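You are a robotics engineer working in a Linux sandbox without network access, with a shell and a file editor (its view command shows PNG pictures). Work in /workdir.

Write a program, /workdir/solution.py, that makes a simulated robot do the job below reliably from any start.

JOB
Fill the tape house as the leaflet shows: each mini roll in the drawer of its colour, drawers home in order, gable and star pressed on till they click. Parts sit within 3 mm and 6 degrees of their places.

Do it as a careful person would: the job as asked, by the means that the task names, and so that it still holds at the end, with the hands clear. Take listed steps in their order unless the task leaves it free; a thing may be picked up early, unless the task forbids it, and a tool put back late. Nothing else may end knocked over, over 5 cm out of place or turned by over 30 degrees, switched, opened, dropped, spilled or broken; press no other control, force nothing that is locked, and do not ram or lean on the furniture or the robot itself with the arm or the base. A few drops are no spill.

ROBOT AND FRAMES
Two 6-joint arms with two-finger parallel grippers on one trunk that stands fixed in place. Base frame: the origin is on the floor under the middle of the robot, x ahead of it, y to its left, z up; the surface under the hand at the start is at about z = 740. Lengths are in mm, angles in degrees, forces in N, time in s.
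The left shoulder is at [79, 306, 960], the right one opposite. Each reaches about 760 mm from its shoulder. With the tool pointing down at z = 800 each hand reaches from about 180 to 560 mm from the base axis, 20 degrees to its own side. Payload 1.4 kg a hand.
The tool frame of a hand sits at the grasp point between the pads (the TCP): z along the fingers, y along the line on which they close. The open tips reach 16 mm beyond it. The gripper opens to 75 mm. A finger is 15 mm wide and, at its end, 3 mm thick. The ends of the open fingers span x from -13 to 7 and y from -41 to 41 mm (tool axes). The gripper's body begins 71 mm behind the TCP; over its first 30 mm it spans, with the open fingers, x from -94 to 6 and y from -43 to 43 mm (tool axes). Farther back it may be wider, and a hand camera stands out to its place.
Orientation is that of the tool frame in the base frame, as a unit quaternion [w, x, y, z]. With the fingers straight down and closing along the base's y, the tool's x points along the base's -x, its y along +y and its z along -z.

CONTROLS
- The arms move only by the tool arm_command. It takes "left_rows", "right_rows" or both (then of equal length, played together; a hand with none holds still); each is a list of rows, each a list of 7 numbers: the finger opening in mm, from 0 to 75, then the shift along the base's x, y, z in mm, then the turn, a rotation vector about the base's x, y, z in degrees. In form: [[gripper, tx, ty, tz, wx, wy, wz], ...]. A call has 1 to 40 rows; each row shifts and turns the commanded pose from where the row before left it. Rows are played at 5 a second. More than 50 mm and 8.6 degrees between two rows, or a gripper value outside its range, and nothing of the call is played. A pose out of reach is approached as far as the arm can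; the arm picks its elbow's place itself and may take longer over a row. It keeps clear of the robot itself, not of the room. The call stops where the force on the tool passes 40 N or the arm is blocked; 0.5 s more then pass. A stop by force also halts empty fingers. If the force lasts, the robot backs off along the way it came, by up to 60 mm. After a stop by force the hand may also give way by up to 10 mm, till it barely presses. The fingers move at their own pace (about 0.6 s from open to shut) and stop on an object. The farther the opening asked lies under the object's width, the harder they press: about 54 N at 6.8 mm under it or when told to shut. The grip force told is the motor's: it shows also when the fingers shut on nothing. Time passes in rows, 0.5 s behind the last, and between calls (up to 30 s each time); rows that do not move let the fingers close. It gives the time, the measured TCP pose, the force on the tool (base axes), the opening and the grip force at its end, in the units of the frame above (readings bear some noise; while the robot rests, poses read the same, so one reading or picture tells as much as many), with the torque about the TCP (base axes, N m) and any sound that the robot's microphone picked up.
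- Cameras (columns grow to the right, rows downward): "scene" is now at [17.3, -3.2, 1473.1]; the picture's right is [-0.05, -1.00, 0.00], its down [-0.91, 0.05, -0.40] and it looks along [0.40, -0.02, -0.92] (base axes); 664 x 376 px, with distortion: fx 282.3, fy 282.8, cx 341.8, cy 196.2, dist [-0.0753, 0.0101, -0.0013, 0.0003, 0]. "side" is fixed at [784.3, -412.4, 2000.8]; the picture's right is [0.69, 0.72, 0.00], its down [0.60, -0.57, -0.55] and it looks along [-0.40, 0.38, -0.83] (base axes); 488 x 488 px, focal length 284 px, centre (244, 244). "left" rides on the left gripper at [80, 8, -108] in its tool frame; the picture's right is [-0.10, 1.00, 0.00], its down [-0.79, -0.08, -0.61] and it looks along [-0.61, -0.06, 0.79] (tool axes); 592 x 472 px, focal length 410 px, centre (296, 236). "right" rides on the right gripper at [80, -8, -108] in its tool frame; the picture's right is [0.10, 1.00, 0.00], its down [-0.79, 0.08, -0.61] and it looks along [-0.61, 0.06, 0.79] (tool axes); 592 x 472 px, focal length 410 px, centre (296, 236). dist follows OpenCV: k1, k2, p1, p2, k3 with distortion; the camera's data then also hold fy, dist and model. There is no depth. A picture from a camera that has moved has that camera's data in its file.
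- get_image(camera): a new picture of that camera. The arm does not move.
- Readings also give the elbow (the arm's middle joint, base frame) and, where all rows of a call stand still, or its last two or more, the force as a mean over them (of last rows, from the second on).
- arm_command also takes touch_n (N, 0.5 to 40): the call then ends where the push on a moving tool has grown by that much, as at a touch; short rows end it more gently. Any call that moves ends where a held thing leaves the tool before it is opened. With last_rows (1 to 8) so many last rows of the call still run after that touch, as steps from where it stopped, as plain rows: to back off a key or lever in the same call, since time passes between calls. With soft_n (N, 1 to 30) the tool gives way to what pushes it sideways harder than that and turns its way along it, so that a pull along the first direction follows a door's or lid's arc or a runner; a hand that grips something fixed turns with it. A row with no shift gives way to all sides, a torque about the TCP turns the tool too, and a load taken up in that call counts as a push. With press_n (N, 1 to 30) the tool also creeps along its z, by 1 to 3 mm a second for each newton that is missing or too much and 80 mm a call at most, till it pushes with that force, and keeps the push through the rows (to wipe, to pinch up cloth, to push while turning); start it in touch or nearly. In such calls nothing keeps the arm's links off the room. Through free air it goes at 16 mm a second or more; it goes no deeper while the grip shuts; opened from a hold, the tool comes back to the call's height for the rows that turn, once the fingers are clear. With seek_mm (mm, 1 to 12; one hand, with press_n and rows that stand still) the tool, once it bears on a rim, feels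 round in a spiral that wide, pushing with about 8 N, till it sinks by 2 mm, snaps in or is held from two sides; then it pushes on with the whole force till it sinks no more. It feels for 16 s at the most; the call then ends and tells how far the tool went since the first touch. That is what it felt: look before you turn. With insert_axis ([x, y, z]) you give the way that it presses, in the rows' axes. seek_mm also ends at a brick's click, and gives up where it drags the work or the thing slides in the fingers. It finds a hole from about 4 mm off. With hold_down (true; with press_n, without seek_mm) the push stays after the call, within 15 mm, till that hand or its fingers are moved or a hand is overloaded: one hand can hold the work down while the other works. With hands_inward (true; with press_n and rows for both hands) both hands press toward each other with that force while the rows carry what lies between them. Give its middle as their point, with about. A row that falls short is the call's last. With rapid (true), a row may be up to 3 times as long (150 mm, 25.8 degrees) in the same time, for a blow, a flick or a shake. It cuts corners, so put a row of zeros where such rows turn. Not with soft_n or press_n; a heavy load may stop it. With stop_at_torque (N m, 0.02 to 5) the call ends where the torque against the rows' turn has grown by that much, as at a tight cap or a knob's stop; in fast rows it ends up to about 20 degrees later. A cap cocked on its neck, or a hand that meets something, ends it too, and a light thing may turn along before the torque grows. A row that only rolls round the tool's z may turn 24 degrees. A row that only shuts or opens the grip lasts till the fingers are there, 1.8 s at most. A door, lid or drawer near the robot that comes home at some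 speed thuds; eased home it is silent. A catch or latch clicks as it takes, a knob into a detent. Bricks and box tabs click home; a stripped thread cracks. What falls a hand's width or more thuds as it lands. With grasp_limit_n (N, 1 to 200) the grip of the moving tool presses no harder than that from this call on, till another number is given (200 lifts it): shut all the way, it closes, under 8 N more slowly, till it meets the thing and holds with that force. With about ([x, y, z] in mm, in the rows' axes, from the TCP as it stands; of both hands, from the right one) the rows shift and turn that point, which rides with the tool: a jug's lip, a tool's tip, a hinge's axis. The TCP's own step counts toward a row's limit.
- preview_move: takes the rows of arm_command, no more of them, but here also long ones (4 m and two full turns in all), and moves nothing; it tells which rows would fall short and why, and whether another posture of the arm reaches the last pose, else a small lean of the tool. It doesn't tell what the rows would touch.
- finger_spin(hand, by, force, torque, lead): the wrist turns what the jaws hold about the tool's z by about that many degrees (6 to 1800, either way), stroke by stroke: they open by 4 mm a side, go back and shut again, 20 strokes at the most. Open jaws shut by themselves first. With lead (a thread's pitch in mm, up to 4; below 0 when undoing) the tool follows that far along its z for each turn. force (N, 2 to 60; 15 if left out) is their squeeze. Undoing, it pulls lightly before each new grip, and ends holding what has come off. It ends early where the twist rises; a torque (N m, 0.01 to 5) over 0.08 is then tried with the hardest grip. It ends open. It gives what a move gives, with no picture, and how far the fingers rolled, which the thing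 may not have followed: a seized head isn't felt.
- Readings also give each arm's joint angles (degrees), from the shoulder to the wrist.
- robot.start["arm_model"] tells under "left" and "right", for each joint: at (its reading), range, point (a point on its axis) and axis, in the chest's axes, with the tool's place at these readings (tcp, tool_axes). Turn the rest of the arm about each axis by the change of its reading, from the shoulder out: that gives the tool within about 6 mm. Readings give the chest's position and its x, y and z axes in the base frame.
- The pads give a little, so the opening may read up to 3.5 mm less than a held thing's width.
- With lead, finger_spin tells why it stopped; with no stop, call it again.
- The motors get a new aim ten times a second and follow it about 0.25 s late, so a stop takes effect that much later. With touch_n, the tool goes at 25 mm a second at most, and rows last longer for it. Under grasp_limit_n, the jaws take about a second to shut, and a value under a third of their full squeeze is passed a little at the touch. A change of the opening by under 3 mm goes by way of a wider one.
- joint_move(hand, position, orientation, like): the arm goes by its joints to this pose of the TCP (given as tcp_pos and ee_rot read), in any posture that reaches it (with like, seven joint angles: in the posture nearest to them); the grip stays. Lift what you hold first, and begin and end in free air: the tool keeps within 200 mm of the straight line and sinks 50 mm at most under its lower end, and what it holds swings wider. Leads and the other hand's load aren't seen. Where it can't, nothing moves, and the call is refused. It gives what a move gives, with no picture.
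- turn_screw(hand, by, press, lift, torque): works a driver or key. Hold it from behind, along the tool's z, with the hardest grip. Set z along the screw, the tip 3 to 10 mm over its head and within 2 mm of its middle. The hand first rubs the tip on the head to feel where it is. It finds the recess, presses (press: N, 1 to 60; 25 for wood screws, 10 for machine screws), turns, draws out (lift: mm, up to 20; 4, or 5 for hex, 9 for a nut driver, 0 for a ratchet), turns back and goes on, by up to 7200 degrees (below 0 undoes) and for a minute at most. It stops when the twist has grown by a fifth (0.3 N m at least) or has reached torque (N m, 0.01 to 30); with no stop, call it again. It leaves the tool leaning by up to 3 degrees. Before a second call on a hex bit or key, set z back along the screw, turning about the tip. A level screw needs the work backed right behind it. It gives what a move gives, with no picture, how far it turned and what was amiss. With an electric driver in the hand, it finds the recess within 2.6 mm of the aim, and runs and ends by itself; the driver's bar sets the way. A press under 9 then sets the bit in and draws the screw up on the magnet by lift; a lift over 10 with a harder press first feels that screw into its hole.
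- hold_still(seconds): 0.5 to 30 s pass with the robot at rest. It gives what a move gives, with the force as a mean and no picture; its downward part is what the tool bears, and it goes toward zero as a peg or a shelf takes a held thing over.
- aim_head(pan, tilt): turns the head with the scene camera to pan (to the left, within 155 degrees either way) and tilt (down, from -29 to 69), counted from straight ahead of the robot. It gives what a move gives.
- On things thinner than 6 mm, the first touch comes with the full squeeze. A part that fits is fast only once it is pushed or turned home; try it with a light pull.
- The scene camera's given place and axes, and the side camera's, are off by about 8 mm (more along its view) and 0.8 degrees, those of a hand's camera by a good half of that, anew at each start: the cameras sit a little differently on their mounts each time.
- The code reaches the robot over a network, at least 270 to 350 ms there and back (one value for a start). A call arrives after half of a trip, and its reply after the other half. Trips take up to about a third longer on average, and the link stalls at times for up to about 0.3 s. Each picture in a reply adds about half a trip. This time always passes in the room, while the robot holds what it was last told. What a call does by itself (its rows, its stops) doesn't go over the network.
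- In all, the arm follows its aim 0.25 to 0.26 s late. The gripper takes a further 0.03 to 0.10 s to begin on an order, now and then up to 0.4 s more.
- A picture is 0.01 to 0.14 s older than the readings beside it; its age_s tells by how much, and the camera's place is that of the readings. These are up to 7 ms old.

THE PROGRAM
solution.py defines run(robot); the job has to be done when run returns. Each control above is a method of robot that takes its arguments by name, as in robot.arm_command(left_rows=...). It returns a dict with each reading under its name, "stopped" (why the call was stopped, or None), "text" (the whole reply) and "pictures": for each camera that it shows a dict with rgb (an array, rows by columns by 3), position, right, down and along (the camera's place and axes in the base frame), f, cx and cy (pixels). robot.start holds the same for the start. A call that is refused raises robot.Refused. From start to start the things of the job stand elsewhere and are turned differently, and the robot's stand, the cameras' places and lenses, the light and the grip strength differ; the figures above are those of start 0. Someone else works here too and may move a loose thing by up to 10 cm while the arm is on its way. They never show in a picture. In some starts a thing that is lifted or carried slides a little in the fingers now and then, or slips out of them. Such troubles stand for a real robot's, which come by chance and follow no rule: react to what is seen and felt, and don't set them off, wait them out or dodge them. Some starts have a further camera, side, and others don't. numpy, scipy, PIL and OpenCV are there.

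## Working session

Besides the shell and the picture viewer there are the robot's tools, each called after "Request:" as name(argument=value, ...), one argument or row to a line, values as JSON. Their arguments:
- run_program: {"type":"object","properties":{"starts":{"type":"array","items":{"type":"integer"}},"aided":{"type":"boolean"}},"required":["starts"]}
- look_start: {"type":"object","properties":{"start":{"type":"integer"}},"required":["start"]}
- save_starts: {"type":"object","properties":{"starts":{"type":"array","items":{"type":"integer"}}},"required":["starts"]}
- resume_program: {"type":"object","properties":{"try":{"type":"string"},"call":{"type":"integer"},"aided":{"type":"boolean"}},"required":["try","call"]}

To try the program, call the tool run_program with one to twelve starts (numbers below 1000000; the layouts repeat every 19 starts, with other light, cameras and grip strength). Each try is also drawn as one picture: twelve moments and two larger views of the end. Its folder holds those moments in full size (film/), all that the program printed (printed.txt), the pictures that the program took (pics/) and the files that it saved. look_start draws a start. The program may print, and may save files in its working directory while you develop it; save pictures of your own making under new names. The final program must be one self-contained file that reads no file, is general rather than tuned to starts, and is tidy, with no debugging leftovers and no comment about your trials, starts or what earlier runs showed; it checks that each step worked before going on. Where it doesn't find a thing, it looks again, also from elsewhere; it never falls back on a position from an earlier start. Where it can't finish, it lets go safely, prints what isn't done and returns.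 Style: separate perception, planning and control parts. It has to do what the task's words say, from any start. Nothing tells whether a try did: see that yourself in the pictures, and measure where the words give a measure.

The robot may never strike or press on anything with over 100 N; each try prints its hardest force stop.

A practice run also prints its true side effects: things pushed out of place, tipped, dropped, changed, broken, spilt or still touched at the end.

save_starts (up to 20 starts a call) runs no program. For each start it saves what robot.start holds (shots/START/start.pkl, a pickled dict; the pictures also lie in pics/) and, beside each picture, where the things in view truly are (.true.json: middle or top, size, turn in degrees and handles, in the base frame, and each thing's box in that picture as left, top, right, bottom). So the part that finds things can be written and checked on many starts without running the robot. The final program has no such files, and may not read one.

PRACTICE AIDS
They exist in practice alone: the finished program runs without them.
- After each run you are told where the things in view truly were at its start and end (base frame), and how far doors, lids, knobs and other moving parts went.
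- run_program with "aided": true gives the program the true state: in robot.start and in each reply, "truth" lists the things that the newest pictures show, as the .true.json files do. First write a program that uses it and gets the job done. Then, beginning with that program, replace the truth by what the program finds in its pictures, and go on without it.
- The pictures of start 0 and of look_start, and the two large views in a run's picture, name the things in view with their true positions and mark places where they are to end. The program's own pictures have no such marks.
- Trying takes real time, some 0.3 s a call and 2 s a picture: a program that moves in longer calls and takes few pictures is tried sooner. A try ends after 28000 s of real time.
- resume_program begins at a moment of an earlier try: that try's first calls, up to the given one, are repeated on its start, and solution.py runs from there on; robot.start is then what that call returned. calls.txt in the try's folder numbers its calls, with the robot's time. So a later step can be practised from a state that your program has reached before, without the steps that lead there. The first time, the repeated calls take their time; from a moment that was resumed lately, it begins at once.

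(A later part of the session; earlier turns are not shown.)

View /workdir/v/a.png

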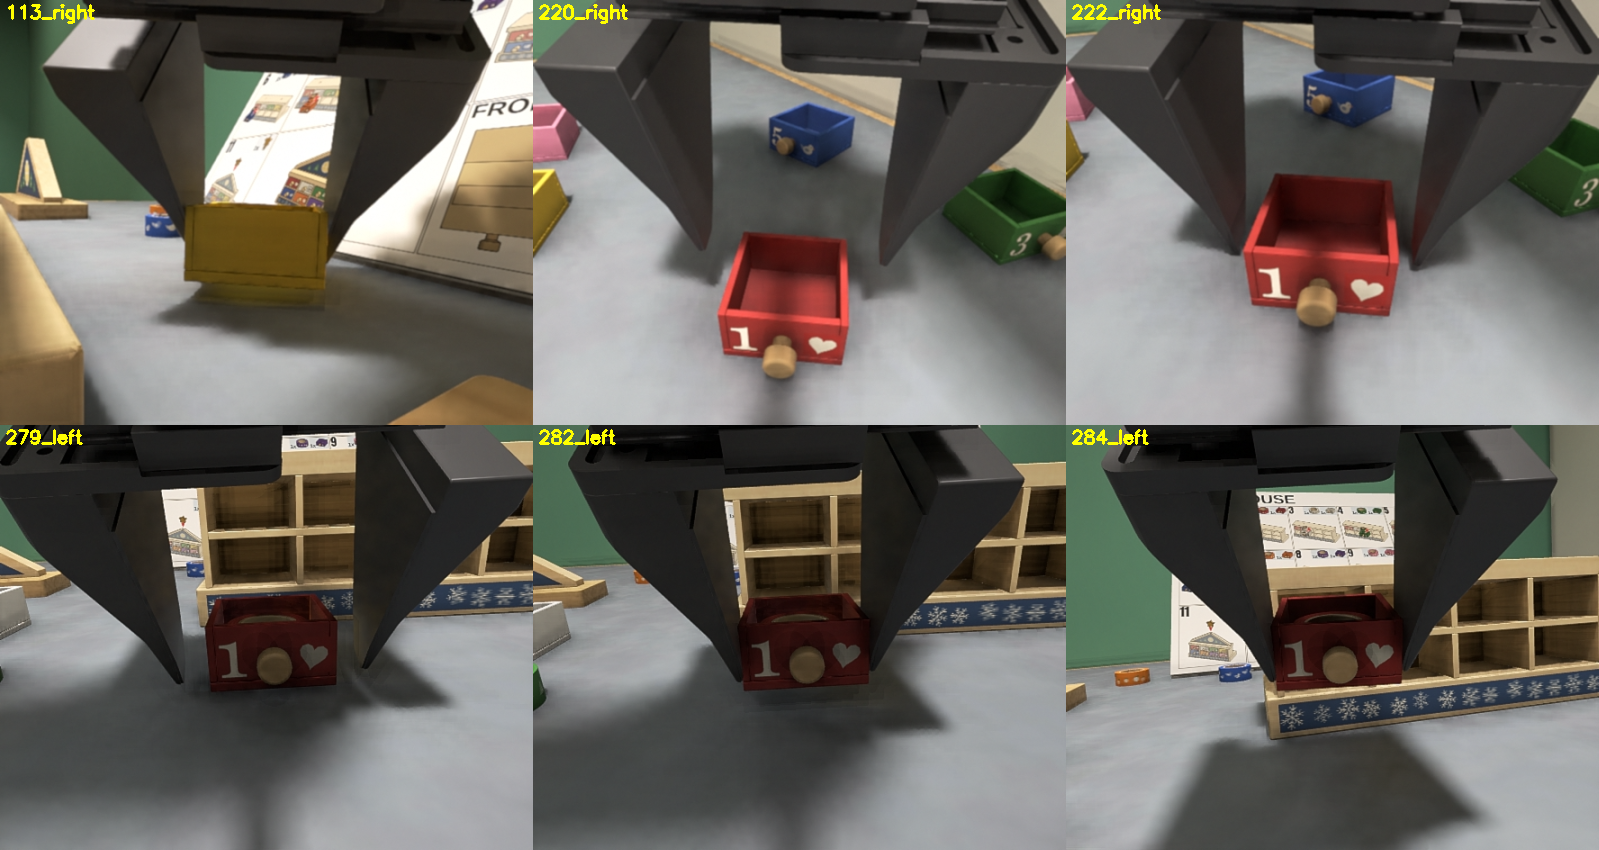

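```bash
cd /workdir/dev; ./e <<'E'
sub('75','''    rise(arm, 10.0)
    watch(arm, drawer, roll)
''','''    rise(arm, 10.0)
    with contextlib.suppress(Trouble):  # A roll that does not show may lean on the rim. Centring lays it flat.
        watch(arm, drawer, roll)
''')
sub('66','''    return math.hypot(abs(x) + 1.2, y) < allowed''','''    return not roll.missed and math.hypot(abs(x) + 1.2, y) < allowed''')
sub('66','''    drawer, way = roll.bearer, np.r_[-off_aim(roll), 0.0] / np.linalg.norm(off_aim(roll))
''','''    drawer, way = roll.bearer, -np.r_[off_aim(roll) + (0.01, 0.0), 0.0]
    way /= np.linalg.norm(way)
''')
E
sed -n '632,662p' ../runs/023_start63/notes.txt | cut -c1-150; sed -n '442,470p' ../runs/023_start71/notes.txt | cut -c1-150; tail -2 /tmp/mock.txt
```

```text
[604 1074] clasp right pink roll Grasp(w35 tilt0)
[606 1078]    str err [ 1.4 -0.6  0.4 -0.  -0.1 -0. ] w33.3 
[607 1078]    see pink roll 0.57/0.93 m0 [ 0.  -0.2  0.9  0.1 -0.  -0. ]
[607 1078] drop_in right pink drawer
[609 1083]    see pink drawer 0.73/0.68 m0 pink roll 0.59/0.93 m0 [ 0.1 -0.1  1.1  0.2 -0.  -0. ]
[610 1086]    str err [-0.1 -0.4 -0.9  0.1 -0.1  0. ] w33.3 
[611 1086]    see pink drawer 0.62/0.64 m0 pink roll 0.63/0.93 m0 [ 0.1 -0.   1.2  0.2 -0.   0. ]
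[612 1088]    nudge [-0.4 -0.4 -1.1] -> [-1.3 -0.3 -1.7] J [1, 2, 3, 4, 5, 6]
[613 1088]    see pink drawer 0.64/0.63 m0 pink roll 0.60/0.93 m0 [ 0.1 -0.   1.2  0.2 -0.  -0. ]
[614 1090]    nudge [-1.5 -0.  -2.2] -> [-3.5  2.4 -0.2] J [1, 2, 3, 4, 5, 6]
[615 1090]    see pink drawer 0.64/0.61 m0 pink roll 0.55/0.93 m0 [0.1 0.  1.3 0.2 0.  0. ]
[616 1092]    nudge [-3.5  3.  -0.1] -> [-4.6  2.3  0.3] J [1, 2, 3, 4, 5, 6]
[617 1092]    see pink drawer 0.66/0.61 m0 pink roll 0.56/0.93 m0 [ 0.1  0.   1.3  0.2  0.  -0. ]
[618 1094]    nudge [-4.4  2.5  0.6] -> [-4.   2.7  0.5] J [1, 2, 3, 4, 5, 6]
[619 1094]    see pink drawer 0.65/0.62 m0 pink roll 0.55/0.93 m0 [ 0.1  0.   1.3  0.2  0.  -0. ]
[620 1097]    nudge [-4.   3.   0.7] -> [-4.2  2.8  0.5] J [1, 2, 3, 4, 5, 6]
[621 1097]    see pink drawer 0.62/0.62 m0 pink roll 0.53/0.93 m0 [ 0.1  0.   1.3  0.2  0.  -0. ]
[622 1099]    nudge [-4.   3.2  0.7] -> [-3.9  3.   0.5] J [1, 2, 3, 4, 5, 6]
[623 1099]    see pink drawer 0.61/0.61 m0 pink roll 0.53/0.93 m0 [0.1 0.1 1.4 0.2 0.  0. ]
[624 1101]    nudge [-3.8  3.5  0.6] -> [-4.   3.3  0.5] J [1, 2, 3, 4, 5, 6]
[625 1101]    see pink drawer 0.64/0.61 m0 pink roll 0.55/0.93 m0 [0.1 0.1 1.4 0.2 0.1 0. ]
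[626 1104]    nudge [-3.8  3.6  0.7] -> [-4.1  3.3  0.5] J [1, 2, 3, 4, 5, 6]
[627 1104]    see pink drawer 0.65/0.61 m0 pink roll 0.56/0.93 m0 [ 0.1  0.1  1.4  0.2  0.1 -0. ]
[628 1106]    nudge [-3.8  3.6  0.7] -> [-4.1  3.3  0.5] J [1, 2, 3, 4, 5, 6]
[629 1106]    see pink drawer 0.65/0.61 m0 pink roll 0.56/0.93 m0 [ 0.1  0.1  1.4  0.2  0.1 -0. ]
[629 1106] !! the pink roll does not come over its drawer
[630 1108] set_down right
[633 1113]    str err [ 3.  -2.2  2.  -0.6 -0.4 -1. ] w33.3 
[633 1113] release right
[635 1116]    str err [ 1.   0.3  1.5  0.4 -0.3 -0. ] w55.3 
[636 1116]    see pink roll 0.56/1.00 m0
[455 849] clasp right blue roll Grasp(w35 tilt0)
[457 854]    str err [-0.7  0.2 -1.4  0.2  0.5  0. ] w33.3 
[458 854]    see blue roll 0.63/0.93 m0 [ 0.  -0.1  2.1  0.3  0.1  0. ]
[458 854] drop_in right blue drawer
[460 861]    see blue drawer 0.73/0.65 m0 blue roll 0.62/0.92 m0 [ 0.1 -0.   2.4  0.4  0.  -0. ]
[461 864]    str err [-0.9 -0.7 -0.6 -0.1  0.2  0. ] w33.3 
[462 864]    see blue drawer 0.72/0.62 m0 blue roll 0.62/0.92 m0 [ 0.1  0.1  2.5  0.5 -0.  -0. ]
[463 866]    nudge [-1.2 -1.  -0.7] -> [-2.5  1.6 -0.6] J [1, 2, 3, 4, 5, 6]
[464 866]    see blue drawer 0.68/0.59 m0 blue roll 0.60/0.92 m0 [ 0.1  0.1  2.5  0.5 -0.1  0. ]
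[465 868]    nudge [-2.7  2.3 -0.2] -> [-2.8  2.4 -0.1] J [1, 2, 3, 4, 5, 6]
[466 868]    see blue drawer 0.70/0.61 m0 blue roll 0.62/0.92 m0 [ 0.1  0.1  2.6  0.6 -0.1 -0. ]
[467 871]    nudge [-2.7  2.4  0.1] -> [-2.7  2.5  0.1] J [1, 2, 3, 4, 5, 6]
[468 871]    see blue drawer 0.69/0.61 m0 blue roll 0.60/0.92 m0 [ 0.1  0.2  2.7  0.6 -0.1 -0. ]
[469 873]    nudge [-2.8  2.5  0.2] -> [-2.8  2.5  0.2] J [1, 2, 3, 4, 5, 6]
[470 873]    see blue drawer 0.70/0.61 m0 blue roll 0.61/0.92 m0 [ 0.1  0.2  2.7  0.6 -0.2  0. ]
[471 875]    nudge [-2.8  2.6  0.3] -> [-2.1  2.2  0.4] J [1, 2, 3, 4, 5, 6]
[472 875]    see blue drawer 0.68/0.61 m0 blue roll 0.62/0.92 m0 [ 0.2  0.2  2.7  0.7 -0.2  0. ]
[473 878]    nudge [-2.3  2.3  0.3] -> [-2.3  2.3  0.3] J [1, 2, 3, 4, 5, 6]
[474 878]    see blue drawer 0.68/0.61 m0 blue roll 0.62/0.92 m0 [ 0.2  0.2  2.8  0.7 -0.2  0. ]
[475 880]    nudge [-2.3  2.3  0.4] -> [-2.3  2.3  0.4] J [1, 2, 3, 4, 5, 6]
[476 880]    see blue drawer 0.68/0.61 m0 blue roll 0.61/0.92 m0 [ 0.2  0.3  2.8  0.7 -0.2 -0. ]
[477 882]    nudge [-2.3  2.3  0.4] -> [-2.3  2.3  0.4] J [1, 2, 3, 4, 5, 6]
[478 882]    see blue drawer 0.68/0.61 m0 blue roll 0.62/0.92 m0 [ 0.2  0.3  2.8  0.7 -0.2  0. ]
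[479 884]    nudge [-2.3  2.3  0.4] -> [-2.3  1.9  0.5] J [1, 2, 3, 4, 5, 6]
[480 884]    see blue drawer 0.69/0.61 m0 blue roll 0.62/0.92 m0 [ 0.2  0.3  2.8  0.7 -0.2  0. ]
[480 884] !! the blue roll does not come over its drawer
[481 886] set_down right
[484 892]    str err [ 0.9 -1.4  1.5 -0.7  0.1 -0.3] w33.4 
[484 892] release right
L17/0 cpu58 carry8 slide2 stow6 !!10  ['!! there is no way to get at the purple drawer', "Stopped, as there is no way to get at the purple drawer. Not done: the purple roll and drawer; the pink roll and drawer; the gable; putting the gable's rest back; the star; putting the star's block back; the last check; taking the hands away.", 'GIVE UP ']
L18/0 cpu34 carry10 slide4 stow10 !!1  ['!! MOCK limit [ 41.4  56.   20.8  78.8 110.5  40.3]']
```

```bash
cd /workdir/dev; cat r8.py; python3 r8.py ../runs/023_start71 459 480 | cut -c1-220; python3 r8.py ../runs/023_start63 608 622 | cut -c1-220; python3 - <<'E'
from m2 import *
L=logs('../runs/023_start71');print(L[467][1],L[467][2]['text'][:900])
E
```

```text
# r8.py run a b : joints, forces
from m2 import *
run=sys.argv[1];a,b=map(int,sys.argv[2:4]);L=logs(run);st=L[0][2];tc={}
for h in('left','right'):
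    C=Chain(1 if h=='left' else -1,[0,0,960.]);q=C.sharpen(np.delete(st[h+'_joint angles'],2),st[h+'_tcp_pos'])
    tc[h]=C,inverse(camera_of(st['pictures'][h]))@C.tool(q)
for k in range(a,b+1):
    n,kw,d=L[k]
    if n=='arm_command':
        h='left' if 'left_rows' in kw else 'right';R=np.array(kw[h+'_rows'])
        print(k,h[0],len(R),'g%.0f'%R[-1,0],R[:,1:4].sum(0).round(1),'tcp',d[h+'_tcp_pos'],'J',np.delete(d[h+'_joint angles'],2),'F',d[h+'_ft_force'],d.get('heard',''))
    elif n=='get_image':
        h=kw['camera'];C,X=tc[h];T=camera_of(d['pictures'][h])@X;print(k,'   pic',T[:3,3].round(1))
459 r 24 g0 [-194.8  493.4    7.2] tcp [368.9, 42.6, 804.2] J [43.6 54.1 65.6 56.2 87.8 40.3] F [3.8, 3.8, 0.0] 
460    pic [368.2  42.1 803.1]
461 r 4 g0 [  0.4  -2.1 -12.9] tcp [367.4, 40.8, 791.0] J [43.8 54.6 67.9 53.5 88.2 40.2] F [0.8, 0.1, 2.1] 
462    pic [367.3  40.8 790.9]
463 r 3 g0 [ 4.5 -1.3  1.5] tcp [367.8, 41.9, 791.7] J [43.2 54.5 68.  53.3 87.  42. ] F [0.8, 2.3, 3.4] 
464    pic [367.9  41.6 791.8]
465 r 3 g0 [ 0.7 -0.7  0. ] tcp [367.8, 41.8, 791.8] J [43.2 54.5 68.  53.3 86.9 42. ] F [0.9, 2.7, 2.1] 
466    pic [368.   41.5 791.9]
467 r 3 g0 [ 0.8 -0.7  0. ] tcp [367.9, 41.7, 791.7] J [43.2 54.5 68.  53.3 86.9 42. ] F [-0.6, 2.3, 2.8] 
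468    pic [368.   41.5 791.9]
469 r 3 g0 [ 0.7 -0.6  0. ] tcp [367.9, 41.6, 791.8] J [43.2 54.5 68.1 53.3 86.9 42. ] F [-2.3, 1.4, 2.4] 
470    pic [368.1  41.3 791.9]
471 r 3 g0 [ 3.3 -3.6 -1.1] tcp [368.9, 40.6, 791.7] J [43.1 54.5 68.  53.3 87.1 42.1] F [-3.0, 0.8, 2.1] 
472    pic [369.1  40.7 791.5]
473 r 3 g0 [ 0.4 -0.4 -0.1] tcp [368.9, 40.7, 791.7] J [43.1 54.5 68.  53.3 87.1 42.1] F [-2.5, 0.7, 2.0] 
474    pic [369.   40.7 791.5]
475 r 3 g0 [ 0.4 -0.4 -0.1] tcp [369.0, 40.5, 791.7] J [43.1 54.5 68.  53.3 87.1 42.1] F [-2.1, 1.7, 2.5] 
476    pic [369.2  40.6 791.5]
477 r 3 g0 [ 0.4 -0.4 -0.1] tcp [369.1, 40.5, 791.7] J [43.1 54.5 68.  53.3 87.1 42.1] F [-2.2, 2.9, 2.5] 
478    pic [369.3  40.5 791.5]
479 r 3 g0 [ 0.3 -0.4 -0.1] tcp [369.0, 40.3, 791.7] J [43.1 54.5 68.  53.4 87.2 42.1] F [-2.8, -1.4, 2.4] 
480    pic [369.1  40.3 791.5]
608 r 16 g0 [-94.  432.5  20.3] tcp [340.7, 36.8, 803.7] J [44.3 43.9 84.9 47.3 89.  74.5] F [-3.1, -5.4, 0.4] 
609    pic [341.3  36.9 803.4]
610 r 4 g0 [ -0.5  -1.4 -17.1] tcp [339.7, 38.8, 789.7] J [44.8 45.5 85.4 45.3 89.6 74.8] F [0.0, -0.5, 1.1] 
611    pic [339.8  39.  789.6]
612 r 3 g0 [ 3.8 -2.4  1.7] tcp [340.5, 37.5, 788.8] J [44.  45.7 85.5 45.2 88.1 74.8] F [-2.3, -0.3, 1.5] 
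613    pic [340.9  37.3 788.5]
614 r 3 g0 [ 2.  -0.8  2.1] tcp [339.4, 39.0, 790.9] J [43.4 45.7 85.6 45.1 85.8 75. ] F [-2.3, 0.0, 1.5] 
615    pic [339.7  39.1 790.5]
616 r 3 g0 [ 0.6 -1.5 -0.1] tcp [338.7, 38.1, 791.2] J [43.2 45.7 85.6 45.3 85.2 74.2] F [-3.7, 0.2, 1.3] 
617    pic [338.9  38.2 790.8]
618 r 3 g0 [ 2.5 -0.6 -0.7] tcp [339.4, 38.4, 791.1] J [43.2 45.7 85.6 45.3 85.4 75.1] F [-3.2, -0.1, 1.0] 
619    pic [339.6  38.6 790.8]
620 r 3 g0 [ 0.6 -0.4 -0.2] tcp [339.5, 38.3, 791.1] J [43.2 45.7 85.6 45.3 85.4 75.2] F [-4.1, -0.2, 1.3] 
621    pic [339.7  38.6 790.8]
622 r 3 g0 [ 0.5 -0.4 -0.2] tcp [339.7, 38.7, 791.0] J [43.2 45.7 85.6 45.3 85.5 75.6] F [-2.0, 0.9, 3.6] 
{'right_rows': [[0.0, -0.6506079185756448, 0.5949807818394319, 0.0, 2.5271314027706312e-15, 7.09505733640948e-16, 0.10998015551617309], [0.0, 1.400809332798417, -1.2838948116458297, 0.0, -2.8567723363535978e-15, 9.333536799620942e-16, -0.23703643587690534], [0.0, 0.0, 0.0, 0.0, 0.0, 0.0, 0.0]]} t: 870.7
left_tcp_pos: [244.7, 342.4, 1012.5]
left_ee_rot: [0.009, -0.118, 0.993, -0.019]
left_ft_force: [0.7, -0.7, -0.1]
left_wrist_torque: [0.01, -0.02, 0.02]
left_gripper_width: 70.4
left_grip_force: 0.1
left_joint angles: [-14.7, -8.7, 0.0, 105.1, 82.8, 87.7, -1.1]
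left_elbow: [42.4, 294.7, 1222.8]
right_tcp_pos: [367.9, 41.7, 791.7]
right_ee_rot: [0.009, -0.012, 0.999, 0.045]
right_ft_force: [-0.6, 2.3, 2.8]
right_wrist_torque: [-0.25, -0.35, 0.1]
right_gripper_width: 33.3
right_grip_force: 22.5
right_joint angles: [43.2, 54.5, 0.0, 68.0, 53.3, 86.9, 42.0]
right_elbow: [231.2, -138.2, 1110.3]
right joints allow a turn about the tool's z of: [70.0, -160.0]
chest position: [-0.2, 0.1, 960.1]
chest axes: [[1.0, 0.0, 0.0001], [0.0, 1.0, 0.0], [-0.0001, 0.0, 1.0]]
head pan, tilt: [-23.9, 67.2]
```

```bash
cd /workdir/dev; cat > t6.py <<'E'
# t6.py run hand a b : summed commands as joint aims, against the readings
from m2 import *
def series(run,h):
    L=logs(run);st=L[0][2];C=Chain(1 if h=='left' else -1,[0,0,960.]);q=C.sharpen(np.delete(st[h+'_joint angles'],2),st[h+'_tcp_pos']);T=C.tool(q)
    for k,(n,kw,d) in enumerate(L):
        if n=='arm_command' and h+'_rows' in kw:
            for r in kw[h+'_rows']:
                T=T.copy();T[:3,3]+=r[1:4];T[:3,:3]=Rotation.from_rotvec(r[4:],degrees=True).as_matrix()@T[:3,:3]
            q=C.sharpen(np.delete(d[h+'_joint angles'],2),d[h+'_tcp_pos'])
            if d['stopped']: T=C.tool(q)
            yield k,C.solve(T),q,d
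if __name__=='__main__':
    np.set_printoptions(linewidth=200,suppress=True)
    for k,a,q,d in series(sys.argv[1],sys.argv[2]):
        if int(sys.argv[3])<=k<=int(sys.argv[4]): print(k,q.round(2),'aim-read',(a-q).round(2),d[sys.argv[2]+'_ft_force'],d[sys.argv[2]+'_wrist_torque'])
E
python3 t6.py ../runs/023_start71 right 448 490;python3 t6.py ../runs/023_start63 right 600 636
```

```text
448 [-16.4   42.53 108.03 -15.28  90.4   -0.5 ] aim-read [ 0.06  0.99  0.61 -0.54 -0.45 -0.35] [0.2, -0.9, 2.6] [0.05, 0.05, -0.01]
449 [-16.41  42.75 108.04 -15.28  90.4   -0.5 ] aim-read [ 0.07  0.77  0.6  -0.55 -0.45 -0.35] [-0.9, 0.6, 1.9] [0.02, 0.02, 0.01]
450 [-16.33  39.21 107.73 -11.69  90.41  -0.4 ] aim-read [-0.01 -1.02 -0.37  0.26 -0.46 -0.44] [-0.8, -0.3, -2.1] [0.0, -0.08, -0.04]
452 [-21.88  62.2   54.09  60.    89.19  94.8 ] aim-read [-0.36  0.86 -0.27 -0.46 -0.4   0.35] [-7.5, 3.8, 1.3] [-0.03, 0.04, 0.05]
454 [-21.96  63.45  56.75  55.87  89.18  94.7 ] aim-read [-0.27  1.08  0.39 -0.19 -0.48 -0.51] [4.7, -2.2, 0.8] [0.02, 0.08, -0.01]
456 [-21.98  63.79  57.02  55.82  89.09  94.4 ] aim-read [-0.26  0.74  0.12 -0.14 -0.39 -0.2 ] [-3.6, 2.3, 0.8] [-0.05, -0.01, 0.0]
457 [-21.95  63.28  55.32  58.54  89.11  94.39] aim-read [-0.29 -1.79  0.5  -0.44 -0.41 -0.2 ] [-0.1, -0.2, -1.6] [-0.07, -0.04, 0.0]
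459 [43.63 54.15 65.6  56.17 87.79 40.3 ] aim-read [ 0.25  0.34  1.38 -0.95  0.    0.14] [3.8, 3.8, 0.0] [-0.08, 0.04, 0.05]
461 [43.76 54.59 67.85 53.45 88.22 40.2 ] aim-read [ 0.27  0.48  0.99 -0.96  0.44 -0.42] [0.8, 0.1, 2.1] [0.15, -0.17, -0.1]
463 [43.25 54.53 68.02 53.3  86.99 42.  ] aim-read [-0.7   0.54  0.82 -0.8  -0.41  0.77] [0.8, 2.3, 3.4] [0.03, -0.45, 0.1]
465 [43.21 54.52 68.03 53.32 86.9  42.  ] aim-read [-0.79  0.55  0.81 -0.82 -0.32  0.77] [0.9, 2.7, 2.1] [-0.28, -0.28, 0.1]
467 [43.19 54.53 68.03 53.31 86.91 42.  ] aim-read [-0.9   0.54  0.81 -0.81 -0.33  0.77] [-0.6, 2.3, 2.8] [-0.25, -0.35, 0.1]
469 [43.18 54.49 68.08 53.29 86.91 42.  ] aim-read [-1.    0.58  0.76 -0.78 -0.33  0.77] [-2.3, 1.4, 2.4] [-0.24, -0.38, 0.03]
471 [43.07 54.51 68.04 53.34 87.11 42.09] aim-read [-0.89  0.56  0.8  -0.84  1.11  0.54] [-3.0, 0.8, 2.1] [-0.04, -0.24, 0.1]
473 [43.08 54.51 68.04 53.33 87.11 42.09] aim-read [-0.9   0.56  0.81 -0.84  1.32  0.54] [-2.5, 0.7, 2.0] [-0.07, -0.24, 0.11]
475 [43.06 54.51 68.04 53.34 87.11 42.09] aim-read [-0.88  0.56  0.8  -0.85  1.52  0.54] [-2.1, 1.7, 2.5] [-0.04, -0.27, 0.14]
477 [43.05 54.51 68.04 53.33 87.12 42.09] aim-read [-0.87  0.56  0.81 -0.84  1.7   0.54] [-2.2, 2.9, 2.5] [-0.05, -0.29, 0.16]
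479 [43.07 54.52 68.02 53.41 87.21 42.1 ] aim-read [-0.89  0.55  0.83 -0.92  1.78  0.54] [-2.8, -1.4, 2.4] [0.1, -0.28, 0.11]
481 [43.07 54.52 68.02 53.41 87.21 42.1 ] aim-read [-0.89  0.55  0.83 -0.92  1.78  0.54] [-4.2, -1.2, 3.1] [0.09, -0.25, 0.09]
482 [ 35.75  35.09 107.6   33.8   89.78  92.7 ] aim-read [-0.23  0.66  0.94 -0.61  0.34  0.56] [0.2, 1.3, 2.2] [-0.04, 0.03, 0.02]
484 [ 36.23  37.18 108.07  31.59  89.49  93.  ] aim-read [ 0.2   0.65  1.08 -1.17 -0.36  0.3 ] [-1.0, -1.6, 3.9] [-0.05, 0.0, -0.01]
485 [ 36.22  37.12 108.16  31.34  89.49  92.99] aim-read [ 0.21  0.72  0.99 -0.92 -0.36  0.31] [0.6, -0.1, 1.6] [-0.06, 0.02, 0.04]
486 [ 35.85  34.06 106.67  36.25  89.49  92.71] aim-read [-0.31 -1.04  0.09 -0.08 -0.36 -0.06] [1.8, 2.6, -1.8] [-0.02, -0.02, -0.04]
488 [ 43.87  41.52  93.23  40.62  87.91 -19.1 ] aim-read [ 0.23  0.76  0.55 -0.15 -0.27 -0.41] [1.1, -1.8, 2.0] [0.03, 0.03, -0.04]
490 [ 44.22  44.84  92.71  38.39  88.09 -19.3 ] aim-read [ 0.22  0.64  0.01 -0.39  0.44 -0.21] [-2.3, -3.6, 0.5] [0.02, 0.04, -0.05]
601 [-20.27  38.89 105.19  32.6   90.03  77.6 ] aim-read [-0.4   0.56  0.46 -0.32 -0.27 -0.57] [-0.4, 0.9, 1.1] [-0.04, 0.08, -0.02]
603 [-20.34  38.98 105.66  33.33  89.93  77.51] aim-read [-0.32  0.47 -0.    0.61 -0.16 -0.48] [-0.1, 0.5, 1.5] [-0.02, -0.01, -0.05]
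605 [-20.4   38.94 105.8   33.48  89.81  77.5 ] aim-read [-0.26  0.51 -0.14  0.46 -0.04 -0.47] [-2.1, 1.4, 0.7] [-0.03, -0.03, -0.01]
606 [-20.43  37.41 104.84  35.83  89.81  77.49] aim-read [-0.24 -1.13 -0.36  0.34 -0.05 -0.46] [-0.2, 0.4, -2.3] [-0.02, -0.07, 0.0]
608 [44.27 43.89 84.91 47.31 89.01 74.5 ] aim-read [ 0.5   0.72 -0.66  0.66  0.08  0.48] [-3.1, -5.4, 0.4] [0.0, -0.02, 0.01]
610 [44.77 45.5  85.4  45.3  89.61 74.8 ] aim-read [ 0.29  0.65  0.18 -0.05  0.48  0.4 ] [0.0, -0.5, 1.1] [-0.03, 0.06, 0.06]
612 [44.   45.74 85.5  45.19 88.11 74.8 ] aim-read [-0.34  0.42  0.07  0.06 -0.18  0.39] [-2.3, -0.3, 1.5] [-0.04, -0.05, 0.03]
614 [43.37 45.67 85.62 45.13 85.81 74.99] aim-read [-0.85  0.48 -0.05  0.12 -0.21  0.2 ] [-2.3, 0.0, 1.5] [-0.09, -0.28, 0.02]
616 [43.15 45.71 85.61 45.3  85.22 74.2 ] aim-read [-0.8   0.45 -0.04 -0.05  0.37 -0.01] [-3.7, 0.2, 1.3] [-0.06, -0.28, -0.02]
618 [43.17 45.7  85.6  45.3  85.41 75.1 ] aim-read [-0.8   0.45 -0.03 -0.05  1.08  1.03] [-3.2, -0.1, 1.0] [-0.08, -0.27, 0.12]
620 [43.15 45.7  85.61 45.31 85.42 75.2 ] aim-read [-0.78  0.46 -0.04 -0.06  1.34  1.09] [-4.1, -0.2, 1.3] [-0.03, -0.26, 0.12]
622 [43.19 45.71 85.6  45.29 85.51 75.6 ] aim-read [-0.84  0.44 -0.03 -0.04  1.43  0.78] [-2.0, 0.9, 3.6] [-0.05, -0.18, 0.12]
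624 [43.18 45.7  85.61 45.31 85.51 75.8 ] aim-read [-0.88  0.46 -0.04 -0.06  1.55  0.58] [-2.4, 1.5, 2.4] [-0.07, -0.22, 0.14]
626 [43.17 45.71 85.57 45.37 85.51 75.8 ] aim-read [-0.86  0.45 -0.   -0.12  1.74  0.58] [-3.7, -1.1, 1.5] [-0.04, -0.18, 0.07]
628 [43.15 45.72 85.57 45.36 85.52 75.81] aim-read [-0.87  0.43 -0.   -0.12  1.87  0.58] [-4.5, -0.3, 0.8] [-0.06, -0.24, 0.06]
630 [43.15 45.75 85.53 45.4  85.52 75.8 ] aim-read [-0.87  0.41  0.04 -0.16  1.87  0.58] [-3.6, -0.3, 0.7] [-0.03, -0.26, 0.02]
631 [ 39.09  32.24 113.04  30.74  90.51  77.31] aim-read [-0.18  0.53  0.66 -0.38  0.35 -0.12] [1.8, 1.4, 2.6] [-0.05, 0.1, -0.04]
633 [ 39.71  34.18 113.61  28.62  90.39  78.3 ] aim-read [ 0.24  0.64  0.73 -0.92 -0.4  -0.09] [-0.3, -1.3, 3.6] [-0.03, 0.06, 0.06]
634 [ 39.69  34.19 113.68  28.49  90.31  78.3 ] aim-read [ 0.26  0.63  0.66 -0.79 -0.31 -0.1 ] [0.6, 0.0, 2.0] [-0.07, 0.0, 0.01]
635 [ 39.28  30.49 112.79  32.5   90.21  78.1 ] aim-read [-0.44 -0.85 -0.6   0.84 -0.22  0.  ] [-0.4, 0.6, -0.4] [0.03, -0.04, -0.01]
```

```bash
cd /workdir/dev; cat > raw.py <<'E'
# raw.py scale cols run:call ...  raw pictures by call number
import sys,subprocess
from replay import Replay
fs=[];R={}
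for a in sys.argv[3:]:
    run,n=a.split(':');run='../runs/'+run.replace('_','_start');R.setdefault(run,None);R[run]=R[run] or Replay(run)
    fs+=[f for (k,c),f in R[run].files.items() if k==int(n)]
subprocess.run(['python3','mont.py',sys.argv[2],sys.argv[1],'1',*fs])
E
python3 raw.py 1 2 023_71:470 023_63:621; python3 - <<'E'
from m2 import *
for r,k in(('71',470),('63',621)):
    L=logs('../runs/023_start'+r);print(L[k-1][2]['right_ee_rot'],[(t['name'][:6],t['centre'],t['yaw'],t.get('tilt')) for t in L[k][2]['truth'] if 'house' in t['name'] or t['centre'][0]<420])
E
grep -n -A8 "mount\b" src/30_kinematics.py | head -30
```

```text
[0.008, -0.011, 0.999, 0.044] [('plywoo', [493.0, 31.0, 787.0], -89.0, 0), ('little', [367.0, 29.0, 753.0], -89.0, 0), ('mini r', [372.0, 32.0, 776.0], 18.0, 1), ('little', [291.0, 227.0, 753.0], -90.0, 0), ('mini r', [382.0, -489.0, 747.0], 134.0, 0)]
[-0.02, 0.275, 0.96, 0.046] [('plywoo', [490.0, 25.0, 787.0], -92.0, 0), ('little', [340.0, 31.0, 753.0], -122.0, 0), ('mini r', [343.0, 29.0, 776.0], 99.0, 4)]
26:        self.mount = mirror @ from_step([79.7, 7.8, -107.9, -28.44, -31.38, 91.77]) @ np.diag([side, 1.0, 1.0, 1.0])
27-
28-    def frames(self, joints):
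29-        """The frames of the six joints and of the tool."""
30-        q = np.moveaxis(joints, -1, 0)
31-        links = (pose(self.shoulder) @ turn("z", -self.side * q[0]),
32-                 shift(20.0) @ turn("y", q[1]),
33-                 shift(z=UPPER_ARM) @ turn("y", q[2]),
34-                 shift(FOREARM[0], 0.0, FOREARM[1]) @ turn("y", q[3]),
--
162:    def mount(self):
163:        return self.chain.mount @ from_step(self.faults[self.MOUNT])
164-
165-    @property
166-    def camera(self):
167:        return self.pose @ self.mount
168-
169-    def rates(self):
170-        """The tool's step about the origin for a unit of each unknown."""
171-        frames = self.frames(self.joints, self.heading)
172-        twists = self.chain.twists(frames)
173-        block = np.hstack([twists, twists * self.chain.loads(self.joints), step_map(pose(self.chain.shoulder)),
174-                           np.zeros((6, 6)), step_map(frames[-1])])
175-        return self.estimate.columns(self.slot, block)
```

View /workdir/v/a.png

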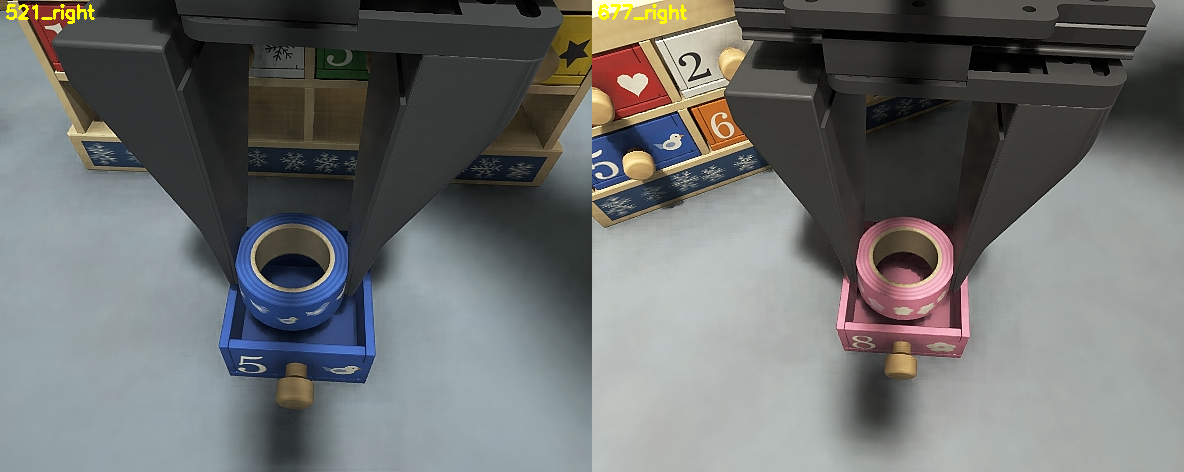

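```bash
cd /workdir/dev; cat > t7.py <<'E'
from t6 import *
import glob,re
np.set_printoptions(linewidth=200,suppress=True)
for run in sorted(glob.glob('../runs/023_*')):
    N=open(run+'/notes.txt').read().split('\n');nud={int(l[1:].split()[0]) for l in N if ' nudge ' in l}
    for h in('left','right'):
        S=list(series(run,h));o=[]
        for k,a,q,d in S:
            if k in nud and (abs(a-q)[0]>0.62 or abs(a-q)[4]>0.9): o.append('%d:J1=%.1f(%.2f) J5(%.2f) z%.0f w%.0f'%(k,q[0],(a-q)[0],(a-q)[4],d[h+'_tcp_pos'][2],d[h+'_gripper_width']))
        if o: print(run[-2:],h,len(o),o[:5])
E
python3 t7.py
```

```text
58 right 1 ['261:J1=-38.1(-2.09) J5(-0.43) z760 w55']
60 left 1 ['30:J1=14.9(0.43) J5(1.00) z805 w13']
60 right 5 ['237:J1=56.5(0.11) J5(0.98) z802 w47', '397:J1=20.4(-0.17) J5(-1.03) z754 w55', '635:J1=39.5(-0.75) J5(-0.54) z789 w33', '637:J1=39.2(-0.67) J5(-1.09) z789 w33', '639:J1=39.2(-0.66) J5(-0.19) z790 w33']
62 left 5 ['167:J1=4.4(-0.65) J5(0.09) z760 w55', '178:J1=38.7(0.07) J5(1.02) z790 w33', '186:J1=40.1(-0.14) J5(1.28) z788 w33', '188:J1=40.3(-0.36) J5(1.15) z788 w33', '190:J1=40.3(-0.32) J5(1.03) z788 w33']
63 left 1 ['489:J1=43.2(-0.67) J5(-0.26) z768 w48']
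63 right 16 ['532:J1=44.3(-0.71) J5(-0.13) z790 w33', '534:J1=44.2(-1.12) J5(-0.75) z790 w33', '536:J1=44.1(-1.04) J5(-0.67) z790 w33', '538:J1=44.0(-1.04) J5(-0.35) z791 w33', '540:J1=43.9(-0.96) J5(1.33) z791 w33']
66 right 1 ['648:J1=51.0(-0.62) J5(-0.64) z773 w0']
70 left 7 ['534:J1=39.1(-1.06) J5(-0.96) z791 w33', '536:J1=39.1(-1.06) J5(0.73) z791 w33', '542:J1=39.3(-1.07) J5(-0.49) z790 w33', '544:J1=39.3(-1.09) J5(-0.49) z790 w33', '546:J1=39.3(-1.06) J5(1.01) z790 w33']
70 right 7 ['248:J1=40.5(-0.95) J5(-0.86) z793 w34', '250:J1=40.5(-0.90) J5(0.69) z793 w34', '252:J1=40.3(-0.74) J5(0.95) z793 w34', '254:J1=40.3(-0.76) J5(0.86) z793 w34', '446:J1=-5.4(-0.65) J5(-0.75) z776 w34']
71 left 1 ['715:J1=53.4(0.38) J5(0.94) z774 w47']
71 right 17 ['312:J1=42.0(-0.54) J5(1.08) z795 w34', '314:J1=42.1(-0.62) J5(1.34) z795 w34', '316:J1=42.1(-0.61) J5(1.57) z795 w34', '318:J1=42.0(-0.60) J5(1.77) z795 w34', '320:J1=42.1(-0.68) J5(1.65) z795 w34']
72 left 1 ['36:J1=26.3(-0.73) J5(-0.98) z755 w56']
72 right 7 ['647:J1=42.2(-1.03) J5(-0.92) z790 w34', '649:J1=42.2(-1.02) J5(1.14) z789 w34', '651:J1=42.1(-0.95) J5(0.93) z789 w34', '653:J1=42.1(-0.82) J5(1.01) z789 w34', '655:J1=41.9(-0.88) J5(1.02) z789 w34']
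73 left 4 ['327:J1=8.6(-0.52) J5(-1.03) z776 w0', '329:J1=7.6(-0.60) J5(-1.38) z776 w0', '725:J1=50.5(0.79) J5(0.65) z785 w47', '791:J1=56.0(0.78) J5(0.57) z788 w47']
74 left 9 ['461:J1=55.7(-0.06) J5(1.02) z808 w48', '529:J1=39.3(0.64) J5(0.77) z774 w48', '599:J1=37.3(-0.79) J5(-1.00) z792 w34', '601:J1=37.3(-0.81) J5(0.95) z791 w34', '603:J1=37.3(-0.75) J5(1.38) z791 w34']
74 right 1 ['329:J1=43.0(0.10) J5(0.98) z788 w33']
```

```bash
cd /workdir/dev; python3 - <<'E'
from m2 import *
for r,ks in(('71',(458,460,462,470,480,483)),('63',(607,609,613,621,629,632)),('71',(309,313,321)),('63',(529,533,541,547)),('72',(644,648,656)),('74',(596,600,606)),('70',(245,249,255)),('70',(531,535,547))):
    L=logs('../runs/023_start'+r);print(r)
    for k in ks:
        d=L[k][2];h='left' if abs(d['left_tcp_pos'][1])<abs(d['right_tcp_pos'][1]) else 'right' if 'left_tcp_pos' in d else 0 if 0 else None
E
python3 - <<'E'
from m2 import *
for r,ks in(('71',(458,460,462,470,480,483)),('63',(607,609,613,621,629,632)),('71',(309,313,321)),('63',(529,533,541,547)),('72',(644,648,656)),('74',(596,600,606)),('70',(245,249,255)),('70',(531,535,547))):
    L=logs('../runs/023_start'+r);print(r)
    for k in ks:
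        d=L[k][2];print('  ',k,[(t['name'][:4],t['centre'],t['yaw'],t.get('tilt')) for t in d['truth'] if 'house' in t['name'] or t['centre'][0]<420 and abs(t['centre'][1])<110])
E
```

```text
71
71
   458 [('plyw', [492.0, 31.0, 787.0], -89.0, 0), ('litt', [367.0, 29.0, 753.0], -89.0, 0)]
   460 [('plyw', [492.0, 31.0, 787.0], -89.0, 0), ('litt', [367.0, 29.0, 753.0], -89.0, 0), ('mini', [374.0, 30.0, 787.0], 20.0, 0)]
   462 [('plyw', [492.0, 31.0, 787.0], -89.0, 0), ('litt', [367.0, 29.0, 753.0], -89.0, 0), ('mini', [373.0, 28.0, 775.0], 20.0, 0)]
   470 [('plyw', [493.0, 31.0, 787.0], -89.0, 0), ('litt', [367.0, 29.0, 753.0], -89.0, 0), ('mini', [372.0, 32.0, 776.0], 18.0, 1)]
   480 [('plyw', [493.0, 31.0, 787.0], -89.0, 0), ('litt', [367.0, 29.0, 753.0], -89.0, 0), ('mini', [373.0, 31.0, 776.0], 18.0, 1)]
   483 [('plyw', [493.0, 31.0, 787.0], -89.0, 0), ('litt', [367.0, 29.0, 753.0], -89.0, 0), ('mini', [352.0, -49.0, 762.0], -40.0, 2)]
63
   607 [('plyw', [490.0, 25.0, 787.0], -92.0, 0), ('litt', [340.0, 31.0, 753.0], -122.0, 0)]
   609 [('plyw', [490.0, 25.0, 787.0], -92.0, 0), ('litt', [340.0, 31.0, 753.0], -122.0, 0), ('mini', [348.0, 24.0, 788.0], 100.0, 1)]
   613 [('plyw', [490.0, 25.0, 787.0], -92.0, 0), ('litt', [340.0, 31.0, 753.0], -122.0, 0), ('mini', [345.0, 26.0, 773.0], 100.0, 1)]
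   621 [('plyw', [490.0, 25.0, 787.0], -92.0, 0), ('litt', [340.0, 31.0, 753.0], -122.0, 0), ('mini', [343.0, 29.0, 776.0], 99.0, 4)]
   629 [('plyw', [490.0, 25.0, 787.0], -92.0, 0), ('litt', [340.0, 31.0, 753.0], -122.0, 0), ('mini', [344.0, 29.0, 776.0], 98.0, 4)]
   632 [('plyw', [490.0, 25.0, 787.0], -92.0, 0), ('litt', [340.0, 29.0, 753.0], -122.0, 0), ('mini', [315.0, -53.0, 761.0], 93.0, 2)]
71
   309 [('plyw', [488.0, 30.0, 787.0], -90.0, 0), ('litt', [357.0, 26.0, 753.0], -104.0, 0), ('mini', [363.0, 24.0, 773.0], 11.0, 2)]
   313 [('plyw', [488.0, 30.0, 787.0], -90.0, 0), ('litt', [357.0, 26.0, 753.0], -104.0, 0), ('mini', [362.0, 25.0, 777.0], 8.0, 3)]
   321 [('plyw', [488.0, 30.0, 787.0], -90.0, 0), ('litt', [357.0, 26.0, 753.0], -104.0, 0), ('mini', [362.0, 26.0, 777.0], 8.0, 3)]
63
   529 [('plyw', [488.0, 25.0, 787.0], -92.0, 0), ('litt', [359.0, 29.0, 753.0], -92.0, 0), ('mini', [367.0, 29.0, 787.0], 12.0, 1)]
   533 [('plyw', [488.0, 25.0, 787.0], -92.0, 0), ('litt', [359.0, 29.0, 753.0], -92.0, 0), ('mini', [364.0, 31.0, 775.0], 10.0, 1)]
   541 [('plyw', [489.0, 25.0, 787.0], -92.0, 0), ('litt', [359.0, 29.0, 753.0], -92.0, 0), ('mini', [364.0, 32.0, 777.0], 10.0, 2)]
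   547 [('plyw', [489.0, 25.0, 787.0], -92.0, 0), ('litt', [359.0, 29.0, 753.0], -92.0, 0), ('mini', [365.0, 30.0, 776.0], 10.0, 1)]
72
   644 [('plyw', [485.0, 21.0, 787.0], -91.0, 0), ('litt', [357.0, 22.0, 753.0], -92.0, 0), ('mini', [362.0, 22.0, 786.0], -7.0, 0)]
   648 [('plyw', [485.0, 21.0, 787.0], -91.0, 0), ('litt', [357.0, 22.0, 753.0], -92.0, 0), ('mini', [362.0, 25.0, 775.0], -8.0, 2)]
   656 [('plyw', [485.0, 21.0, 787.0], -91.0, 0), ('litt', [357.0, 22.0, 753.0], -92.0, 0), ('mini', [364.0, 24.0, 775.0], -9.0, 2)]
74
   596 [('plyw', [494.0, 12.0, 787.0], -90.0, 0), ('litt', [367.0, 14.0, 753.0], -90.0, 0), ('mini', [372.0, 11.0, 788.0], 35.0, 0)]
   600 [('plyw', [494.0, 12.0, 787.0], -90.0, 0), ('litt', [367.0, 14.0, 753.0], -90.0, 0), ('mini', [374.0, 12.0, 775.0], 36.0, 2)]
   606 [('plyw', [494.0, 12.0, 787.0], -90.0, 0), ('litt', [367.0, 14.0, 753.0], -90.0, 0), ('mini', [373.0, 13.0, 775.0], 35.0, 2)]
70
   245 [('plyw', [476.0, 6.0, 787.0], -93.0, 0), ('litt', [350.0, 13.0, 753.0], -93.0, 0), ('mini', [355.0, 12.0, 784.0], -30.0, 1)]
   249 [('plyw', [476.0, 6.0, 787.0], -93.0, 0), ('litt', [350.0, 13.0, 753.0], -93.0, 0), ('mini', [357.0, 16.0, 775.0], -33.0, 3)]
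   255 [('plyw', [476.0, 6.0, 787.0], -93.0, 0), ('litt', [350.0, 13.0, 753.0], -93.0, 0), ('mini', [357.0, 11.0, 775.0], -31.0, 2)]
70
   531 [('plyw', [481.0, 5.0, 787.0], -93.0, 0), ('litt', [354.0, 11.0, 753.0], -94.0, 0), ('mini', [360.0, 11.0, 786.0], 97.0, 1)]
   535 [('plyw', [481.0, 5.0, 787.0], -93.0, 0), ('litt', [354.0, 11.0, 753.0], -94.0, 0), ('mini', [360.0, 8.0, 777.0], 98.0, 1)]
   547 [('plyw', [481.0, 5.0, 787.0], -93.0, 0), ('litt', [354.0, 11.0, 753.0], -94.0, 0), ('mini', [360.0, 8.0, 775.0], 100.0, 0)]Traceback (most recent call last):
  File "<stdin>", line 5, in <module>
KeyError: 'left_tcp_pos'
```

```bash
cd /workdir/dev; cat mk.sh; grep -n "def pointing" -A8 src/10_geometry.py; cp ../solution.py /tmp/sol_keep.py; cat src/00_head.py src/10_geometry.py > ../solution.py; cat >> ../solution.py <<'E'

def run(robot):
    def show(tag, r):
        T = robot.get_image(camera="right")["truth"]
        print(tag, r["right_tcp_pos"], np.delete(r["right_joint angles"], 2), r["right_ft_force"],
              [(t["name"][:4], t["centre"], t["yaw"]) for t in T if "house" in t["name"] or t["centre"][0] < 420 and abs(t["centre"][1]) < 90])
    def go(d):
        show(d, robot.arm_command(right_rows=[[0, *(np.array(d) / 3).tolist(), 0, 0, 0]] * 3 + [[0] * 7] * 2))
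    q = Rotation.from_matrix(pointing(-90.0, 40.0)[:3, :3]).as_quat()
    robot.joint_move(hand="left", position=[400, 215, 900], orientation=[q[3], *q[:3]])
    robot.arm_command(left_rows=[[75, 0, 0, -15, 0, 0, 0]] * 4)
    robot.get_image(camera="left")
    for d in ((0, -5, 0), (0, -5, 0), (0, 10, 0), (0, 5, 0), (0, -5, 0), (5, 0, 0), (5, 0, 0), (-10, 0, 0), (-5, 0, 0), (5, 0, 0),
              (0, 0, 10), (0, -5, 0), (0, -5, 0), (0, 10, 0), (5, 0, 0), (5, 0, 0), (5, 0, 0), (5, 0, 0), (5, 0, 0)):
        go(d)
    robot.get_image(camera="left")
E
head -3 ../runs/023_start70/calls.txt; sed -n '246,252p' ../runs/023_start70/calls.txt; grep '^\[2[45][0-9] ' ../runs/023_start70/notes.txt | cut -c1-120
```

```text
cd /workdir; (for f in dev/src/*.py; do cat $f; echo; echo; done; for f in rec.py "$@"; do cat dev/$f; done) > solution.py; python3 -c "import solution" && rm -rf __pycache__
1 0.2 s get_image
2 2.0 s arm_command
3 2.3 s get_image
246 451.9 s arm_command
247 452.3 s get_image
248 454.2 s arm_command
249 454.5 s get_image
250 456.4 s arm_command
251 456.8 s get_image
252 458.6 s arm_command
[240 440]    see white roll 0.61/1.00 m0
[240 440] clasp right white roll Grasp(w35 tilt0)
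[242 445]    str err [-0.7 -0.1 -1.3 -0.1  0.3 -0. ] w34.2 
[243 445]    see white roll 0.57/0.97 m0 [-0.2  0.1 -0.  -0.1  0.3 -0. ]
[243 445] drop_in right white drawer
[245 449]    see white drawer 0.60/0.64 m0 white roll 0.56/0.97 m0 [-0.3  0.1  0.  -0.2  0.5  0. ]
[246 452]    str err [-1.4 -0.4 -1.9 -0.4  0.2 -0. ] w34.2 
[247 452]    see white drawer 0.52/0.61 m0 white roll 0.55/0.97 m0 [-0.3  0.1  0.  -0.2  0.5 -0. ]
[248 454]    nudge [-1.3 -1.  -2.1] -> [-1.   3.6  0.9] J [1, 2, 3, 4, 5, 6]
[249 454]    see white drawer 0.60/0.62 m0 white roll 0.53/0.97 m0 [-0.4  0.1  0.1 -0.3  0.5  0. ]
[250 456]    nudge [-1.   3.5  0.9] -> [-2.1  0.9  1.1] J [1, 2, 3, 4, 5, 6]
[251 456]    see white drawer 0.55/0.62 m0 white roll 0.51/0.97 m0 [-0.4  0.1  0.1 -0.3  0.5  0. ]
[252 459]    nudge [-2.5  0.7  0.9] -> [0.1 1.5 0.6] J [1, 2, 3, 4, 5, 6]
[253 459]    see white drawer 0.57/0.62 m0 white roll 0.53/0.97 m0 [-0.4  0.1  0.1 -0.3  0.5 -0. ]
[254 461]    nudge [0.2 1.6 0.7] -> [-0.8 -0.8  0.7] J [1, 2, 3, 4, 5, 6]
[255 461]    see white drawer 0.61/0.60 m0 white roll 0.54/0.97 m0 [-0.4  0.1  0.2 -0.3  0.5 -0. ]
[255 461] release right
[257 464]    str err [ 0.4 -3.5 -2.1 -0.7  0.1  0. ] w50.1 
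[258 464]    see white drawer 0.68/1.00 m0 white roll 0.53/0.92 m0 [-1.7 -0.7  0.   0.  -0.   0. ]
[258 464]    off_aim [-1.7 -0.7]
[258 464] centre right white roll
```

Request:
resume_program(
  try="023_start70",
  call=249,
  aided=true,
)

```text
start 70: the program crashed; ended at 447 s after 0 calls; force stops 0; side effects: house roll white is still touched; house chest is still touched; picture: runs/024_start70/film.png
truly, at the start (base frame, mm): plywood house middle [558.0, 30.0, 787.0], turned 94.0 degrees; little drawer middle [451.0, 110.0, 753.0], turned -146.0 degrees; mini roll middle [480.0, 193.0, 747.0], turned 93.0 degrees; little drawer middle [773.0, 327.0, 753.0], turned -105.0 degrees; mini roll middle [463.0, -171.0, 747.0], turned -48.0 degrees; little drawer middle [662.0, -376.0, 753.0], turned -57.0 degrees; mini roll middle [691.0, 503.0, 747.0], turned -166.0 degrees; little drawer middle [508.0, 356.0, 753.0], turned -7.0 degrees; mini roll middle [363.0, 285.0, 747.0], turned 17.0 degrees; little drawer middle [387.0, -295.0, 753.0], turned 174.0 degrees; mini roll middle [620.0, -217.0, 747.0], turned 170.0 degrees; little drawer middle [352.0, 43.0, 753.0], turned 179.0 degrees; mini roll middle [407.0, 213.0, 747.0], turned 119.0 degrees; little drawer middle [389.0, 409.0, 753.0], turned -88.0 degrees; mini roll middle [533.0, -253.0, 747.0], turned -98.0 degrees; little drawer middle [370.0, -460.0, 753.0], turned -9.0 degrees
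truly, at the end (base frame, mm): plywood house middle [476.0, 6.0, 787.0], turned -93.0 degrees; little drawer middle [455.0, 87.0, 808.0], turned -93.0 degrees; mini roll middle [462.0, 89.0, 807.0], turned 170.0 degrees; little drawer middle [347.0, 13.0, 753.0], turned -93.0 degrees; mini roll middle [357.0, 15.0, 773.0], turned -32.0 degrees; little drawer middle [662.0, -376.0, 753.0], turned -57.0 degrees; mini roll middle [691.0, 503.0, 747.0], turned -166.0 degrees; little drawer middle [369.0, 515.0, 753.0], turned -91.0 degrees; mini roll middle [363.0, 285.0, 747.0], turned 17.0 degrees; little drawer middle [387.0, -295.0, 753.0], turned 174.0 degrees; mini roll middle [620.0, -217.0, 747.0], turned 170.0 degrees; little drawer middle [313.0, 215.0, 753.0], turned -89.0 degrees; mini roll middle [407.0, 213.0, 747.0], turned 119.0 degrees; little drawer middle [389.0, 409.0, 753.0], turned -88.0 degrees; little drawer middle [370.0, -460.0, 753.0], turned -9.0 degrees; mini roll middle [387.0, -185.0, 747.0], turned -141.0 degrees
Traceback (most recent call last):
  File "solution.py", line 249, in run
    q = Rotation.from_matrix(pointing(-90.0, 40.0)[:3, :3]).as_quat()
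                             ^^^^^^^^
NameError: name 'pointing' is not defined
```

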